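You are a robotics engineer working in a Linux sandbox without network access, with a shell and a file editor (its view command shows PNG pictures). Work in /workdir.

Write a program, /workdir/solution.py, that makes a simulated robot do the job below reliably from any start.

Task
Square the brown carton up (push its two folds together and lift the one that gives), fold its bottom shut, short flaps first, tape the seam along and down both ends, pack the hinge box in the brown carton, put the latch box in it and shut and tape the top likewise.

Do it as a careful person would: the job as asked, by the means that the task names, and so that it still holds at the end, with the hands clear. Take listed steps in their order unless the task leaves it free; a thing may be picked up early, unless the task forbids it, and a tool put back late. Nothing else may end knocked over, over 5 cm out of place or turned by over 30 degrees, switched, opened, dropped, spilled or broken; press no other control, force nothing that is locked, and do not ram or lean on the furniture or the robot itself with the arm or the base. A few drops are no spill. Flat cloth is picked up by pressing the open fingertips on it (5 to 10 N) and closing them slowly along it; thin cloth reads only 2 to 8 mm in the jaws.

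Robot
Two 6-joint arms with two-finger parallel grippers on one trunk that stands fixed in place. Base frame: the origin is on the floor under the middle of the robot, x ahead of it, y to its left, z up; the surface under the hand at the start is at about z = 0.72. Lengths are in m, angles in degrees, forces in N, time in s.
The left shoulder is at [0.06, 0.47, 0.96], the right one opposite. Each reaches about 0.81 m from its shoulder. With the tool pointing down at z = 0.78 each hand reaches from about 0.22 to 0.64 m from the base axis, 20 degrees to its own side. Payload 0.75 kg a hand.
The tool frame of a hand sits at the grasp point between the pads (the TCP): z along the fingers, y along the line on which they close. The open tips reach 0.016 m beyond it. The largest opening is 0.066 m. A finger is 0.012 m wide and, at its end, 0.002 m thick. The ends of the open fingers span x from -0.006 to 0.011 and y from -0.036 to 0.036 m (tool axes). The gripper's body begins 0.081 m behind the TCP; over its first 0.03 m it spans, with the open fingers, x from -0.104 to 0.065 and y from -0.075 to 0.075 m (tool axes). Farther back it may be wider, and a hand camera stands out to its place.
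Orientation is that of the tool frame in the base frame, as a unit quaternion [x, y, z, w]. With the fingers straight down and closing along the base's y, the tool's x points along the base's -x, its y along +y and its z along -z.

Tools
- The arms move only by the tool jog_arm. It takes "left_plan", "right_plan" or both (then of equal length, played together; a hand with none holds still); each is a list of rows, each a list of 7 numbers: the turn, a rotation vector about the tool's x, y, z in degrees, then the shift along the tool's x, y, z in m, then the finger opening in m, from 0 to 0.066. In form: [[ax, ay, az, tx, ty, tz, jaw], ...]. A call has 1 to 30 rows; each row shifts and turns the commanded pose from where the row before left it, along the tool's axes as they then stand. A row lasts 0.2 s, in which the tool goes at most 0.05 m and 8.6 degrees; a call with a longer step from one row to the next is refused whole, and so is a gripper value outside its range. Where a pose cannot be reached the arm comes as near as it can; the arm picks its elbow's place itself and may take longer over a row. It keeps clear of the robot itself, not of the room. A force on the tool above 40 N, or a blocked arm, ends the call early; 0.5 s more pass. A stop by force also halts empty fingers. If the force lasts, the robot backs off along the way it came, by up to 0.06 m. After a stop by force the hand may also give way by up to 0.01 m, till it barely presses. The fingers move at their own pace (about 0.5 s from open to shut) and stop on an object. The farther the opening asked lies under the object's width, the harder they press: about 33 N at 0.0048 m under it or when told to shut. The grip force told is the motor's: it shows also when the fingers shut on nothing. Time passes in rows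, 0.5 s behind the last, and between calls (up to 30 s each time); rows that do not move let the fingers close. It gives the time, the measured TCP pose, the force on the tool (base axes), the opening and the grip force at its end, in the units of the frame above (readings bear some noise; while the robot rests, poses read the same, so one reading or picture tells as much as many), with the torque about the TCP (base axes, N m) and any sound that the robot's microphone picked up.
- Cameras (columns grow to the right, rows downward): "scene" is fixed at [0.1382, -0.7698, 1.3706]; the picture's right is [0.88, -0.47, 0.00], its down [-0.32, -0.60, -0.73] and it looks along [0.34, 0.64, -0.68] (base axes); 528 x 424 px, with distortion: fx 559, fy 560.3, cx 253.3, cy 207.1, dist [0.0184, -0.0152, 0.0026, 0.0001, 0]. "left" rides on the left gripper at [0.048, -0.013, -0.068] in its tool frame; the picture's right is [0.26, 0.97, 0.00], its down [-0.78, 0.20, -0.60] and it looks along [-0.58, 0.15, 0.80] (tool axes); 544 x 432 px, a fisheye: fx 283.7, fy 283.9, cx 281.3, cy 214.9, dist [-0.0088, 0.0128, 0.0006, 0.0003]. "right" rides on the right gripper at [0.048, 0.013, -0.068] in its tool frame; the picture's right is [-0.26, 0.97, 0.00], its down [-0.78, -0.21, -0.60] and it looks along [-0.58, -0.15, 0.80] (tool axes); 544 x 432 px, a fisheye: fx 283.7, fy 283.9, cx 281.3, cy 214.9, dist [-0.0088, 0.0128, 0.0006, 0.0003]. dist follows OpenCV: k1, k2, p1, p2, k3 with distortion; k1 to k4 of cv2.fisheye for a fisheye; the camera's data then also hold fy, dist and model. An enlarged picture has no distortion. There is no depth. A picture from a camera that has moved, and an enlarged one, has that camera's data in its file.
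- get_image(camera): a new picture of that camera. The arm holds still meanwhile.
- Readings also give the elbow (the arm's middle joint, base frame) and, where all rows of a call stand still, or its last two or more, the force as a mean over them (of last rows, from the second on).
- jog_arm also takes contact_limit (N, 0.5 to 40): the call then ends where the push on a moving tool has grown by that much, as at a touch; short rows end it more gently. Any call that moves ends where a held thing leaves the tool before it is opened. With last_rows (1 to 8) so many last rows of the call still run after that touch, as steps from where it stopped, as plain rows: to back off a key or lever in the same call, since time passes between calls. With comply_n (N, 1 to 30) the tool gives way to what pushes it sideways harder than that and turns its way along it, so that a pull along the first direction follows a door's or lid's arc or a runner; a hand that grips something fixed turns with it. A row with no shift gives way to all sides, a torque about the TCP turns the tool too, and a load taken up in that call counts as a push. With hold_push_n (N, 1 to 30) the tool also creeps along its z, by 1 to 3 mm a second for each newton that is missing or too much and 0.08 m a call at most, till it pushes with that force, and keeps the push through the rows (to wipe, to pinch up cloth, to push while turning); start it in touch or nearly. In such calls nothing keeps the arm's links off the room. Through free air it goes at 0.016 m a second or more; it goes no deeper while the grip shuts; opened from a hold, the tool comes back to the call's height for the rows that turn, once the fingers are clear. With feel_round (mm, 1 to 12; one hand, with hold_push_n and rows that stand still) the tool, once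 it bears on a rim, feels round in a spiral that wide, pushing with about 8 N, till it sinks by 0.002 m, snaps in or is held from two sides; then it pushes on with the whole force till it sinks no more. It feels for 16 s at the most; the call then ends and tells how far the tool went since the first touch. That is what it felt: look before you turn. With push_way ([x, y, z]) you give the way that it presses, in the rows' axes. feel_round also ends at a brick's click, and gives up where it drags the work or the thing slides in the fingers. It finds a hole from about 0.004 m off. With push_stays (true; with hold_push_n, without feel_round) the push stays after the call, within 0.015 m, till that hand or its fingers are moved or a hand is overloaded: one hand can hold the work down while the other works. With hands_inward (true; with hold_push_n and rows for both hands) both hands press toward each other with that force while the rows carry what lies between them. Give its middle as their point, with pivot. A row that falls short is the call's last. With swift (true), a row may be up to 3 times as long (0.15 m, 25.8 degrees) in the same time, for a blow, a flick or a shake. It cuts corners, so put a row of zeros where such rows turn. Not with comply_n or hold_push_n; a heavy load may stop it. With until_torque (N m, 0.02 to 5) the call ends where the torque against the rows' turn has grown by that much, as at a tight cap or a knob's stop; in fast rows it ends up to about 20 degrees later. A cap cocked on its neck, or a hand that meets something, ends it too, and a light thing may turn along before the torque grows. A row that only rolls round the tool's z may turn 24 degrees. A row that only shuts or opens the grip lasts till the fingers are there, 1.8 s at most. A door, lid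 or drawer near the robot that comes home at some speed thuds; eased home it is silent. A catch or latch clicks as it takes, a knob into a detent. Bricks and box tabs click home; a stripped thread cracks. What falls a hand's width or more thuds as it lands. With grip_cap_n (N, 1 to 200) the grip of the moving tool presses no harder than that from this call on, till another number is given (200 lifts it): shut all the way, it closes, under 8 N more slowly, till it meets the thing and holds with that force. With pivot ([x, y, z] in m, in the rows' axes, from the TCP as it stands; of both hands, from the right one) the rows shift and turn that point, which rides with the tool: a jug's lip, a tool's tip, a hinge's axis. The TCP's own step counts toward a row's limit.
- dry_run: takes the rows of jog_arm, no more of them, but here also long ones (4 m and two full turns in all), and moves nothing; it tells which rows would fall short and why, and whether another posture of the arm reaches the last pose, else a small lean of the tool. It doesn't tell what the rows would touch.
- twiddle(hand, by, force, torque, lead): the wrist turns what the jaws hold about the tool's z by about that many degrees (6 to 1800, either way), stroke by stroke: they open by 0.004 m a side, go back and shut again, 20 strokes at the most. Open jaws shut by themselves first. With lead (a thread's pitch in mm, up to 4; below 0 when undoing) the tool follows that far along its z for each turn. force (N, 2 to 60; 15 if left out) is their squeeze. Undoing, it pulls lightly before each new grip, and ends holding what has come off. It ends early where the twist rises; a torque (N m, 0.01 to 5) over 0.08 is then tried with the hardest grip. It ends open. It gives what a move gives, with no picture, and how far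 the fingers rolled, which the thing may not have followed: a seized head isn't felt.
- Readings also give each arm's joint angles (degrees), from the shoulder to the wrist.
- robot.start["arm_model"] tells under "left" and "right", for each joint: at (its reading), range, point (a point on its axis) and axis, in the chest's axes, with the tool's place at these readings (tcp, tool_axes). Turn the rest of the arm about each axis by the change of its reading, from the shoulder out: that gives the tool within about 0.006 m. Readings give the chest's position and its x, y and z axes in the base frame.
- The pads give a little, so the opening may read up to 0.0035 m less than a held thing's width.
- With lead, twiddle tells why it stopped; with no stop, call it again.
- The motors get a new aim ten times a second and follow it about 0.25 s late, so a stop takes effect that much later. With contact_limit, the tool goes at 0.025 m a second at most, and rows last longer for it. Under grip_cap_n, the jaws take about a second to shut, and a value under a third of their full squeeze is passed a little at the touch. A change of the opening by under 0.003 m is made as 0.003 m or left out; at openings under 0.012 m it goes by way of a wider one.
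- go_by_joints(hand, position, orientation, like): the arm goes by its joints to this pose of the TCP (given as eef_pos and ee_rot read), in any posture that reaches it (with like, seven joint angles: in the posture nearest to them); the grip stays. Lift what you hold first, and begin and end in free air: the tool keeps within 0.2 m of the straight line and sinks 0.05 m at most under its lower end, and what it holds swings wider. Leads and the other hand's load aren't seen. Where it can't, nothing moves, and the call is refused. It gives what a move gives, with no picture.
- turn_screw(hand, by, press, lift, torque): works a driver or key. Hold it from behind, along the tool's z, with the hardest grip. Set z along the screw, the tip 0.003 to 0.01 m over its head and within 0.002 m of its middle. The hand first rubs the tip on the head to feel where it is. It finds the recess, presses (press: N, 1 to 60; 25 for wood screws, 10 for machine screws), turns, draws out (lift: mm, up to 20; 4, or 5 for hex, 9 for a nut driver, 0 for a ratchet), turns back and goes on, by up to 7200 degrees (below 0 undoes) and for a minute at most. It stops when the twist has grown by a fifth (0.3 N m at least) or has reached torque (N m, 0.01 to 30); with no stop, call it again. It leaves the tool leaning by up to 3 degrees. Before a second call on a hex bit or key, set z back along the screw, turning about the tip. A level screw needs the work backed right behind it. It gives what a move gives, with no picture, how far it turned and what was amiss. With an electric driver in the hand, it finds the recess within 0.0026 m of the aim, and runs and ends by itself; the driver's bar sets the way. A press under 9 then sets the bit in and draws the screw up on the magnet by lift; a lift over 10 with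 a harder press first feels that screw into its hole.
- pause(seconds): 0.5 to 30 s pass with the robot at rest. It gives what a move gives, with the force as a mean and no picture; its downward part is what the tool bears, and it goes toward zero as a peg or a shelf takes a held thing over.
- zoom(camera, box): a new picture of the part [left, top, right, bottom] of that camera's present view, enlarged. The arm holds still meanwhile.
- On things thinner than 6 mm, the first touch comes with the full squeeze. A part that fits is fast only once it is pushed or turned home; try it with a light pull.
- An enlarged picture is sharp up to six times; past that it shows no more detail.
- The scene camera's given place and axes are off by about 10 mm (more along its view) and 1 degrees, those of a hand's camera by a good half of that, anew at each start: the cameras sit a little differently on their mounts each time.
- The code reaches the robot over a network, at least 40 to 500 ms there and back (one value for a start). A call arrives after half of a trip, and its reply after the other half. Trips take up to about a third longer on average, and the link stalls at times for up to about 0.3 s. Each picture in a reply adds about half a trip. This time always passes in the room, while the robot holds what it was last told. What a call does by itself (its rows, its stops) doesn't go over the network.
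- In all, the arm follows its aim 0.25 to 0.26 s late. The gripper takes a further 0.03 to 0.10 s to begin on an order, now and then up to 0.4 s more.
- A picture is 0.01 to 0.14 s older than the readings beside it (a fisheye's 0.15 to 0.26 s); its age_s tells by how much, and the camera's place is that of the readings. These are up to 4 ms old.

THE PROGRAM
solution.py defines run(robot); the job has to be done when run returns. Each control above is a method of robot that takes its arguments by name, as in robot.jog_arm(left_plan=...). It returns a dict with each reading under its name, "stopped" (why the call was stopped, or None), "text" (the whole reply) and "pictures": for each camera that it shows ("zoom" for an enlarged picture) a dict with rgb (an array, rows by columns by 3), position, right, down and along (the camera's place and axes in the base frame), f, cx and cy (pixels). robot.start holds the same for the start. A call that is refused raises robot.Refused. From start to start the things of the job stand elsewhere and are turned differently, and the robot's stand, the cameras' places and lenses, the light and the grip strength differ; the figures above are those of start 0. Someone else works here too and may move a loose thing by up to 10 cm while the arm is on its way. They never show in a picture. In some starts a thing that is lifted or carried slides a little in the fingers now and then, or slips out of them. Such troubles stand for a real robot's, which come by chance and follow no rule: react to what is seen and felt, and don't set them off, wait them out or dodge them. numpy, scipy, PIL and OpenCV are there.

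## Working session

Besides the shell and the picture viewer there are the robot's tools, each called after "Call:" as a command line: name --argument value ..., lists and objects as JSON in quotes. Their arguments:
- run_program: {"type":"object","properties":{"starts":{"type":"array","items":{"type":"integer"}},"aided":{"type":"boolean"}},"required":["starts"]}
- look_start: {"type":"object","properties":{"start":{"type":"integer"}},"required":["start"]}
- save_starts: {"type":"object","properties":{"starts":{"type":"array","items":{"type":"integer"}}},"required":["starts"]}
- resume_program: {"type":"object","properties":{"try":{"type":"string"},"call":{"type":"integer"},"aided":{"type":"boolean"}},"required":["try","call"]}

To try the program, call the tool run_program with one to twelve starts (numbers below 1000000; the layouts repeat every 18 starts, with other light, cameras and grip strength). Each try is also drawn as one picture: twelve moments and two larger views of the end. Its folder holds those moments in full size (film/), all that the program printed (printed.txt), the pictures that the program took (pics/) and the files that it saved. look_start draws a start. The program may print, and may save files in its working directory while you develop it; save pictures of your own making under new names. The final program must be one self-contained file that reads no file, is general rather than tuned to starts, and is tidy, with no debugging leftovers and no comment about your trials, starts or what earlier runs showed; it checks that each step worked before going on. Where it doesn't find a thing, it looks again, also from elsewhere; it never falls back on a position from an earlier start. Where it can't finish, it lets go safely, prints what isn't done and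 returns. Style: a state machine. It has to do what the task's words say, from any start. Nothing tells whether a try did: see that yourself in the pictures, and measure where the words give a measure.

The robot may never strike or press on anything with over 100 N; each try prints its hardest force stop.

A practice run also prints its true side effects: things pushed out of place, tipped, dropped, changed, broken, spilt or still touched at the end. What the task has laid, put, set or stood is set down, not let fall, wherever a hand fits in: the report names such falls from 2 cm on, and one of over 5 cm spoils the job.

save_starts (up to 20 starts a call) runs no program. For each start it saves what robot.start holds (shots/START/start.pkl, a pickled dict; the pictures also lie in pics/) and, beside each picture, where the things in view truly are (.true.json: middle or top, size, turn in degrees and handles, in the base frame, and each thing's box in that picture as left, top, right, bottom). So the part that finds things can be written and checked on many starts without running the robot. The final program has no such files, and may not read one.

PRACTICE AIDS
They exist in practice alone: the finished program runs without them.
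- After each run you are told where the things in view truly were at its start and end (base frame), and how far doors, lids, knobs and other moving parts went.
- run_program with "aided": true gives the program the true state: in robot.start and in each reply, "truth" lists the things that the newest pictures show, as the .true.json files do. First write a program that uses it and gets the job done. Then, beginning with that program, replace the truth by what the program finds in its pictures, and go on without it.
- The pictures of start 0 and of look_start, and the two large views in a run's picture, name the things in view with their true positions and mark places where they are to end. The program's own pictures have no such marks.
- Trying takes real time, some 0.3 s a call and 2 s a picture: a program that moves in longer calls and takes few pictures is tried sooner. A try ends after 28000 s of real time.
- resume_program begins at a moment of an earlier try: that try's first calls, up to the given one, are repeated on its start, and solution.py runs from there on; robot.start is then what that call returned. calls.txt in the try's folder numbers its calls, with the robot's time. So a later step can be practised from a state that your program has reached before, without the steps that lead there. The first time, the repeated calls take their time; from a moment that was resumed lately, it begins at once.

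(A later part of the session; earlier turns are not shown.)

View /workdir/pics/m.png

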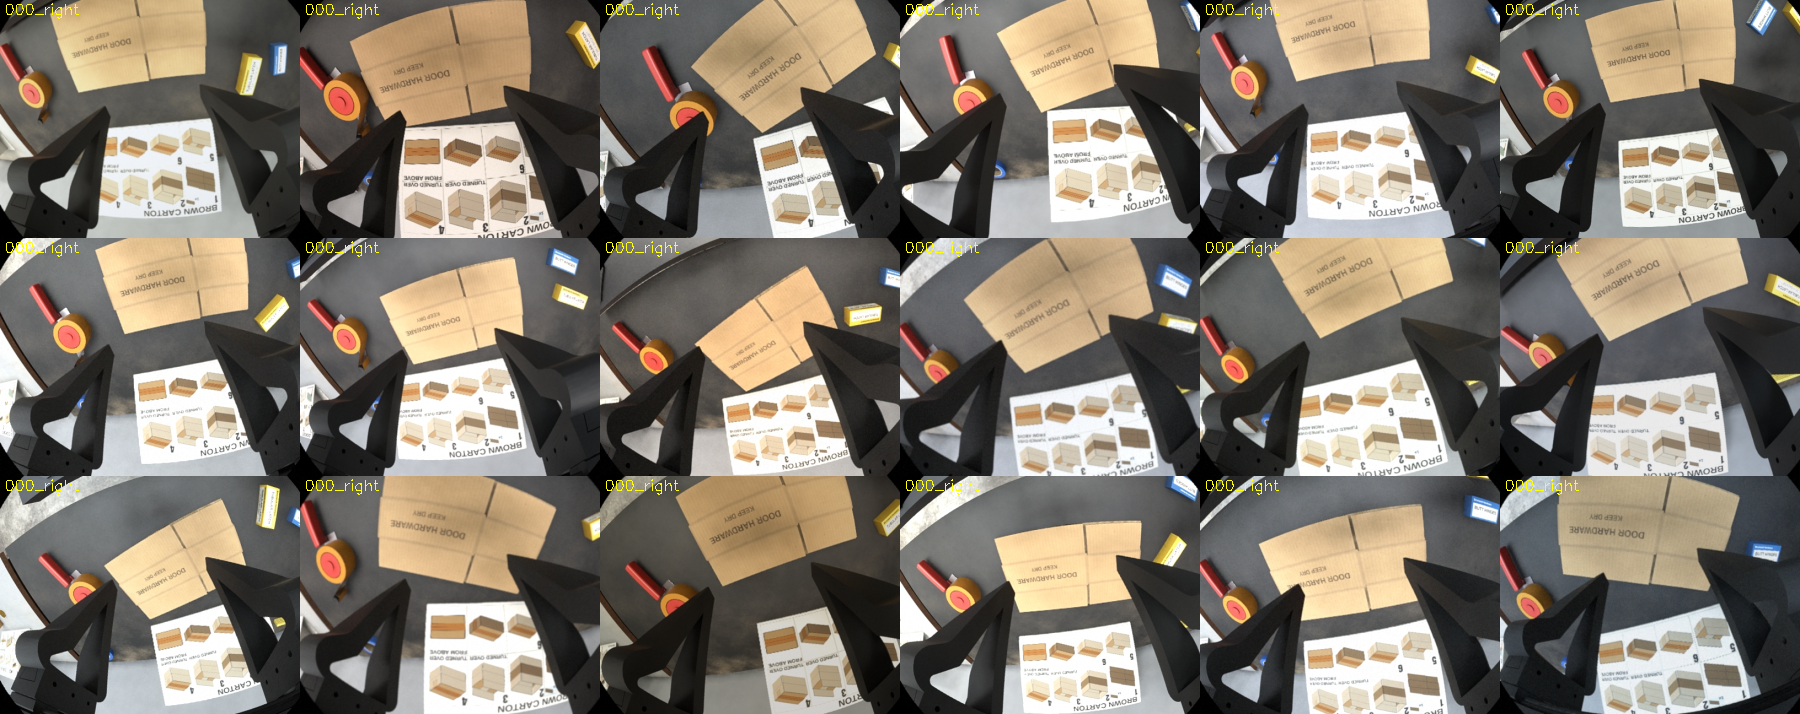

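```bash
cd /workdir/dev; ls; cat kin.py cam.py base.py
```

```text
an1.py
an2.py
an3.py
an4.py
an5.py
an6.py
base.py
cam.py
cart.py
e1.py
e10.py
e2.py
e3.py
e4.py
e5.py
e6.py
e7.py
e8.py
e9.py
geo.py
gunlib.py
kin.py
last.sh
lay.py
lib.py
log.txt
mk.sh
p1.py
p2.py
p3.py
poses.pkl
tour.py
x1.py
x2.py
x3.py
x4.py
import math
import numpy as np
from scipy.spatial.transform import Rotation as Rot

def unit(v):
    v = np.asarray(v, float)
    return v / np.linalg.norm(v)

def rot(axis, deg):
    return Rot.from_rotvec(unit(axis) * np.radians(deg)).as_matrix()

def rx(d):
    c, s = math.cos(math.radians(d)), math.sin(math.radians(d))
    return np.array([[1, 0, 0], [0, c, -s], [0, s, c]])

def ry(d):
    c, s = math.cos(math.radians(d)), math.sin(math.radians(d))
    return np.array([[c, 0, s], [0, 1, 0], [-s, 0, c]])

def rz(d):
    c, s = math.cos(math.radians(d)), math.sin(math.radians(d))
    return np.array([[c, -s, 0], [s, c, 0], [0, 0, 1]])

def pose(p, R=np.eye(3)):
    T = np.eye(4); T[:3, :3] = R; T[:3, 3] = p
    return T

def inv(T):
    return pose(-T[:3, :3].T @ T[:3, 3], T[:3, :3].T)

def apply(T, p):
    return np.asarray(p, float) @ T[:3, :3].T + T[:3, 3]

def rotvec(R):
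    return Rot.from_matrix(R).as_rotvec(degrees=True)

def aim(z, y):
    """Tool axes with the fingers along z and closing as nearly along y as can be."""
    z = unit(z); x = unit(np.cross(y, z))
    return np.column_stack([x, np.cross(z, x), z])

DOWN = aim([0, 0, -1], [0, 1, 0])
SIDE = {'left': 1, 'right': -1}
LIM = np.array([[-175, 175], [-104, 70], [2, 178], [-175, 175], [-105, 126], [-175, 175]], float)
UPPER, FORE, HAND, KNEE = 0.30594, 0.3, 0.1997, 11.31
TOOL0 = np.array([[0, 0, 1], [0, 1, 0], [-1, 0, 0]], float)

def chain(hand, q):
    """Frames after each of the six joints, and the tool pose."""
    s = SIDE[hand]
    T = pose([0.06, 0.47 * s, 0.96], rz(-s * q[0])); F = [T]
    T = T @ pose([0, 0, 0], ry(q[1])); F.append(T)
    T = T @ pose([0.06, 0, 0.3], ry(q[2] - 90)); F.append(T)
    T = T @ pose([0.2, 0, 0], rx(-s * q[3])); F.append(T)
    T = T @ pose([0.1, 0, 0], ry(q[4])); F.append(T)
    T = T @ pose([0.1047, 0, 0], rx(-s * q[5])); F.append(T)
    return F, T @ pose([HAND - 0.1047, 0, 0], TOOL0)

def fk(hand, q):
    return chain(hand, q)[1]

def wrap(a):
    return (a + 180.0) % 360.0 - 180.0

def ik(hand, T, near=None):
    """Joint angles (elbow up) for a tool pose, with the wrist as near as can be to the given angles."""
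    s = SIDE[hand]
    w = T[:3, 3] - HAND * T[:3, 2] - [0.06, 0.47 * s, 0.96]
    head = np.degrees(np.arctan2(w[1], w[0])); r = np.hypot(w[0], w[1]); d = np.linalg.norm(w)
    if d > UPPER + FORE - 1e-4: return None
    a = np.degrees(np.arccos((UPPER**2 + d * d - FORE**2) / (2 * UPPER * d)))
    b = np.degrees(np.arccos((UPPER**2 + FORE**2 - d * d) / (2 * UPPER * FORE)))
    q2 = np.degrees(np.arctan2(r, w[2])) - a - KNEE
    q3 = 180 - b + KNEE
    M = (rz(head) @ ry(q2 + q3 - 90)).T @ T[:3, :3] @ TOOL0.T
    a5 = np.degrees(np.arccos(np.clip(M[0, 0], -1, 1)))
    a4 = np.degrees(np.arctan2(M[1, 0], -M[2, 0])); a6 = np.degrees(np.arctan2(M[0, 1], M[0, 2]))
    q = np.array([-s * head, q2, q3, -s * a4, a5, -s * a6])
    if near is None: return q
    both = [near + wrap(v - near) for v in (q, q * [1, 1, 1, 1, -1, 1] + [0, 0, 0, 180, 0, 180])]
    return min(both, key=lambda v: np.abs(v - near).sum())
class Cam:
    """A picture with its camera: world points to pixels and back."""
    def __init__(s, p, T=None):
        s.rgb = p.get('rgb'); s.f = p['f']; s.fy = p.get('fy', p['f']); s.cx = p['cx']; s.cy = p['cy']
        s.model = p.get('model', 'plain'); s.k = np.asarray(p.get('dist', np.zeros(5)), float)
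        u, _, v = np.linalg.svd(np.column_stack([p['right'], p['down'], p['along']]))
        s.told = pose(p['position'], u @ v)
        s.T = s.told if T is None else T
    def pix(s, P, T=None):
        T = s.T if T is None else T
        c = (np.asarray(P, float) - T[:3, 3]) @ T[:3, :3]
        x, y, z = c[..., 0], c[..., 1], c[..., 2]; k = s.k
        if s.model == 'fisheye':
            r = np.maximum(np.hypot(x, y), 1e-9); t = np.arctan2(r, z); t2 = t * t
            d = t * (1 + t2 * (k[0] + t2 * (k[1] + t2 * (k[2] + t2 * k[3])))) / r
            x, y = x * d, y * d
        else:
            z = np.maximum(z, 1e-3); x, y = x / z, y / z
            if s.model == 'radial':
                r2 = np.minimum(x * x + y * y, 1.5); d = 1 + r2 * (k[0] + r2 * (k[1] + r2 * k[4]))
                x, y = x * d + 2 * k[2] * x * y + k[3] * (r2 + 2 * x * x), y * d + k[2] * (r2 + 2 * y * y) + 2 * k[3] * x * y
        return np.stack([s.f * x + s.cx, s.fy * y + s.cy], -1)
    def ray(s, uv):
        uv = np.asarray(uv, float); k = s.k
        x, y = (uv[..., 0] - s.cx) / s.f, (uv[..., 1] - s.cy) / s.fy
        if s.model == 'fisheye':
            d = np.maximum(np.hypot(x, y), 1e-9); t = d.copy()
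            for _ in range(6):
                t2 = t * t; t = d / (1 + t2 * (k[0] + t2 * (k[1] + t2 * (k[2] + t2 * k[3]))))
            c = np.stack([x / d * np.sin(t), y / d * np.sin(t), np.cos(t)], -1)
        else:
            if s.model == 'radial':
                x0, y0 = x, y
                for _ in range(5):
                    r2 = x * x + y * y; d = 1 + r2 * (k[0] + r2 * (k[1] + r2 * k[4]))
                    x, y = (x0 - 2 * k[2] * x * y - k[3] * (r2 + 2 * x * x)) / d, (y0 - k[2] * (r2 + 2 * y * y) - 2 * k[3] * x * y) / d
            c = np.stack([x, y, np.ones_like(x)], -1); c = c / np.linalg.norm(c, axis=-1, keepdims=True)
        return c @ s.T[:3, :3].T
    def on_level(s, uv, z):
        d = s.ray(uv); o = s.T[:3, 3]
        return o + d * ((z - o[2]) / np.minimum(d[..., 2], -1e-3))[..., None]

def nudge(T, d):
    """The pose T shifted by d[:3] (m) and turned by d[3:] (degrees), both in base axes."""
    return pose(T[:3, 3] + d[:3], Rot.from_rotvec(d[3:6], degrees=True).as_matrix() @ T[:3, :3])
import pickle, cv2, json
np.set_printoptions(precision=4, suppress=True, linewidth=160)
_f=open('log.txt','a')
def print(*a):
    _f.write(' '.join(map(str,a))+'\n'); _f.flush()
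def lead(h, q, drag):
    """How far the command must lie from the joint angles q, against sag and friction."""
    F, T = chain(h, q); hand = apply(T, [0, 0, -0.1]); elbow, wrist = F[2][:3, 3], F[4][:3, 3]
    arm = lambda j, k, p: np.cross(p - F[j][:3, 3], [0, 0, -1.0]) @ F[j][:3, k]
    load = np.array([0, 10 * arm(1, 1, hand) + 7 * arm(1, 1, elbow) + 8 * arm(1, 1, wrist), 10 * arm(2, 1, hand) + 5 * arm(2, 1, wrist),
                     -SIDE[h] * 10 * arm(3, 0, hand), 10 * arm(4, 1, hand), 0])
    return drag * ([0.155, 0.45, 0.29, 0.125, 0.25, 0.19] + np.abs(load) * [0, 0.075, 0.027, 0.125, 0, 0]) - load * [0, 0.08, -0.03, 0.2, 0.16, 0]
GIVE = np.array([0.23, 0.42, 0.18, 0.7, 0.3, 3.0])
def give(h, q, force, local=(0, 0, 0.016)):
    """How far the soft joints give way when the tool pushes with that force."""
    F, T = chain(h, q); p = apply(T, local); s = SIDE[h]
    axes = [-s * F[0][:3, 2], F[1][:3, 1], F[2][:3, 1], -s * F[3][:3, 0], F[4][:3, 1], -s * F[5][:3, 0]]
    return GIVE * [np.cross(p - f[:3, 3], force) @ a for f, a in zip(F, axes)]
def at(p, R, local=(0, 0, 0.016)):
    return pose(np.array(p, float) - R @ np.array(local, float), R)
def shift(T, d): return pose(T[:3, 3] + d, T[:3, :3])
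def blend(a, b, t):
    w = Rot.from_matrix(a[:3, :3].T @ b[:3, :3]).as_rotvec()
    return pose(a[:3, 3] + (b[:3, 3] - a[:3, 3]) * t, a[:3, :3] @ Rot.from_rotvec(w * t).as_matrix())
def apart(a, b):
    return np.linalg.norm(b[:3, 3] - a[:3, 3]), np.linalg.norm(rotvec(a[:3, :3].T @ b[:3, :3]))
class Bot:
    def __init__(s, robot, off=None):
        s.robot = robot; s.r = robot.start; s.log = []; s.n = 0
        s.off = {h: np.array(off[h]) if off else np.zeros(6) for h in SIDE}
        s.cmd = {h: shift(s.read(h), [0, 0, 0.0025]) for h in SIDE}
        s.goal = {h: s.q(h) for h in SIDE}
        s.drag = {h: np.zeros(6) for h in SIDE}
        s.jaw = {h: float(np.clip(s.r[h + '_finger_gap'], 0, 0.066)) for h in SIDE}
        s.load = {h: np.zeros(3) for h in SIDE}; s.tool = {h: (0, 0, 0.016) for h in SIDE}
        s.truth = {}; s.note(s.r)
    def restore(s, run, n):
        L = pickle.load(open(f'/workdir/runs/{run}/state.pkl', 'rb'))
        Ln = pickle.loads(pickle.dumps(L[n])); s.cmd, s.goal, s.drag, s.jaw, r = Ln[:5]; s.n = n
        if len(Ln) > 5: s.load, s.tool, s.memo = Ln[5:]
        if 'left_eef_pos' not in s.r: s.r = r
        s.states = {k: v for k, v in L.items() if k <= n}
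    states = {}; memo = {}
    def keep(s):
        s.states[s.n] = pickle.loads(pickle.dumps((s.cmd, s.goal, s.drag, s.jaw, {k: v for k, v in s.r.items() if k not in ('pictures', 'truth')}, s.load, s.tool, s.memo)))
        pickle.dump(s.states, open('state.pkl', 'wb'))
    def note(s, r):
        s.seen = set()
        for t in r.get('truth', []) or []: s.truth[t['name']] = t; s.seen.add(t['name'])
    def call(s, name, **kw):
        r = getattr(s.robot, name)(**kw); s.n += 1
        s.log.append((name, kw, {k: v for k, v in r.items() if k != 'pictures'}, {h: s.cmd[h].copy() for h in SIDE}))
        if 'left_eef_pos' in r: s.r = r
        s.note(r); s.keep()
        for l in r['text'].split('\n'):
            if l.startswith(('heard','right hand','left hand')): print('      ~',s.n,l[:140])
        return r
    def dump(s): pickle.dump(s.log, open('log.pkl', 'wb'))
    def read(s, h): return pose(s.r[h + '_eef_pos'], Rot.from_quat(s.r[h + '_ee_rot']).as_matrix())
    def q(s, h): return ik(h, s.read(h), np.delete(s.r[h + '_joint angles'], 2)) + s.off[h]
    def meas(s, h): return fk(h, s.q(h))
    def aim(s, h): return fk(h, s.goal[h])
    def force(s, h): return np.array(s.r[h + '_wrist_force'])
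    def show(s, tag, hands=('left', 'right')):
        for h in hands:
            M = s.meas(h); C = s.aim(h)
            print(f"[{s.n}] {tag} {h[0]} p{M[:3,3]} d{np.round((M[:3,3]-C[:3,3])*1000,1)} dr{np.round(rotvec(M[:3,:3]@C[:3,:3].T),1)} F{s.force(h)} T{s.r[h+'_ft_torque']} gap {s.r[h+'_finger_gap']} g {s.r[h+'_grasp_force']} q{s.q(h).round(0)}", (s.r['stopped'] or '')[:90])
        extra = [l for l in s.r['text'].split('\n') if not l.startswith(('clock', 'left_', 'right_', 'chest', 'right joints', 'left joints', 'stops so far', 'stopped in'))]
        if extra: print('    ', extra)
    def carton(s, tag=''):
        t = s.truth; o = f'[{s.n}] {tag} '
        g = lambda n: ('%.0f' % t[n]['now'] + ('' if n in s.seen else '?')) if n in t else '-'
        if 'brown carton' in t: c = t['brown carton']; o += f"c{c['centre']}{'' if 'brown carton' in s.seen else '?'} yaw {c['yaw']} tilt {c['tilt']} "
        o += 'wall ' + ' '.join(g('brown carton %s wall' % w) for w in ('left', 'right', 'back'))
        for e in ('bottom', 'top'):
            o += ' | %s LRFB ' % e + ' '.join(g('brown carton %s %s flap' % (w, e)) for w in ('left', 'right', 'front', 'back'))
        print('    ', o)
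    def go(s, left=None, right=None, step=0.03, turn=7.0, jaw=None, hold=0, joints=False, free=False, push=None, **kw):
        """Each hand runs through its list of poses (or joint angles); both lists are played together."""
        paths = {h: ([p] if isinstance(p, np.ndarray) else list(p)) for h, p in (('left', left), ('right', right)) if p is not None}
        for h in push or {}: paths.setdefault(h, [s.goal[h]])
        if jaw:
            for h in jaw: paths.setdefault(h, [s.goal[h]])
            s.jaw.update(jaw)
        seq = {h: [s.goal[h]] for h in paths}
        for i in range(max(len(p) for p in paths.values())):
            way = {}
            for h, p in paths.items():
                a, b = seq[h][-1], p[min(i, len(p) - 1)]
                if b.ndim == 2 and joints: b = ik(h, b)
                if b.ndim == 1: way[h] = lambda t, h=h, a=a, b=b: a + (b - a) * t
                else: way[h] = lambda t, h=h, a=fk(h, a), b=b: ik(h, blend(a, b, t), seq[h][-1])
            k = 1
            for h in way:
                P = [fk(h, way[h](t)) for t in np.linspace(0, 1, 7)]
                d = np.array([apart(a, b) for a, b in zip(P, P[1:])]).max(0) * 6
                k = max(k, int(np.ceil(max(d[0] / step, d[1] / turn) - 1e-6)))
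            for j in range(1, k + 1):
                for h in way: seq[h].append(way[h](j / k))
        for h in seq:
            seq[h] += [seq[h][-1]] * hold
            Q = np.array(seq[h])
            if (Q < LIM[:, 0]).any() or (Q > LIM[:, 1]).any(): print('!! limit', h, Q.min(0).round(), Q.max(0).round())
        m = len(next(iter(seq.values()))) - 1
        load0 = dict(s.load); s.load.update({h: np.array(f, float) for h, f in (push or {}).items()})
        for i in range(0, m, 30):
            plan = {}
            for h, Q in seq.items():
                rows = []
                for j, (a, b) in enumerate(zip(Q[i:i + 30], Q[i + 1:i + 31])):
                    F = load0[h] + (s.load[h] - load0[h]) * min(1, (i + j + 1) / (m - hold))
                    s.drag[h] = np.clip(s.drag[h] + (b - a) / 0.25, -1, 1)
                    C = fk(h, b - s.off[h] + lead(h, b, s.drag[h]) + give(h, b, F, s.tool[h]) + give(h, b, *s.memo.get('carry' + h, ([0, 0, 0], [0, 0, 0]))))
                    d, w = apart(s.cmd[h], C); C = blend(s.cmd[h], C, min(1, 0.049 / max(d, 1e-9), 8.5 / max(w, 1e-9)))
                    D = inv(s.cmd[h]) @ C; s.cmd[h] = C; s.goal[h] = b
                    rows.append([*map(float, rotvec(D[:3, :3])), *map(float, D[:3, 3]), float(s.jaw[h])])
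                plan[h + '_plan'] = rows
            r = s.call('jog_arm', **plan, **kw)
            if r['stopped']:
                for h in seq: s.cmd[h] = s.read(h); s.goal[h] = s.q(h); s.drag[h] = np.zeros(6); s.load[h] = np.zeros(3)
                break
        if 'hold_push_n' in kw or 'comply_n' in kw:
            for h in seq: s.goal[h] = s.q(h); s.cmd[h] = fk(h, s.goal[h] - s.off[h] + lead(h, s.goal[h], s.drag[h]))
        elif free and not r['stopped']:
            for h in seq: s.cmd[h] = blend(s.cmd[h], fk(h, s.q(h) - s.off[h] + lead(h, s.q(h), s.drag[h])), 0.6)
        s.keep()
        return r
    def pic(s, cam, name=None, box=None):
        r = s.call('zoom', camera=cam, box=[int(v) for v in box]) if box is not None else s.call('get_image', camera=cam)
        p = r['pictures']['zoom' if box is not None else cam]
        if name:
            cv2.imwrite(name + '.png', p['rgb'][:, :, ::-1])
            pickle.dump((p, {h: s.q(h) for h in SIDE}, r.get('truth')), open(name + '.pkl', 'wb'))
        return p
OFF0={'left':[0.55,0.76,-0.96,-2.36,1.49,-1.82],'right':[1.22,-0.01,0.62,-3.03,-1.77,-5.37]}
OFF0={'left':[0.55,0.76,-0.96,-2.36,1.49,-1.82],'right':[1.22,-0.01,0.62,-3.03,-1.77,-5.37]}
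def mount(h):
    s = SIDE[h]; u, _, v = np.linalg.svd(np.column_stack([[0.26 * s, 0.97, 0], [-0.78, 0.205 * s, -0.6], [-0.58, 0.15 * s, 0.8]]))
    return pose([0.048, -0.013 * s, -0.068], u @ v)
def view(h, target, R, dist):
    """tool pose with axes R whose camera looks at the target from that far"""
    C = pose([0, 0, 0], R) @ mount(h)
    return pose(np.array(target) - dist * C[:3, 2] - C[:3, 3], R)
```

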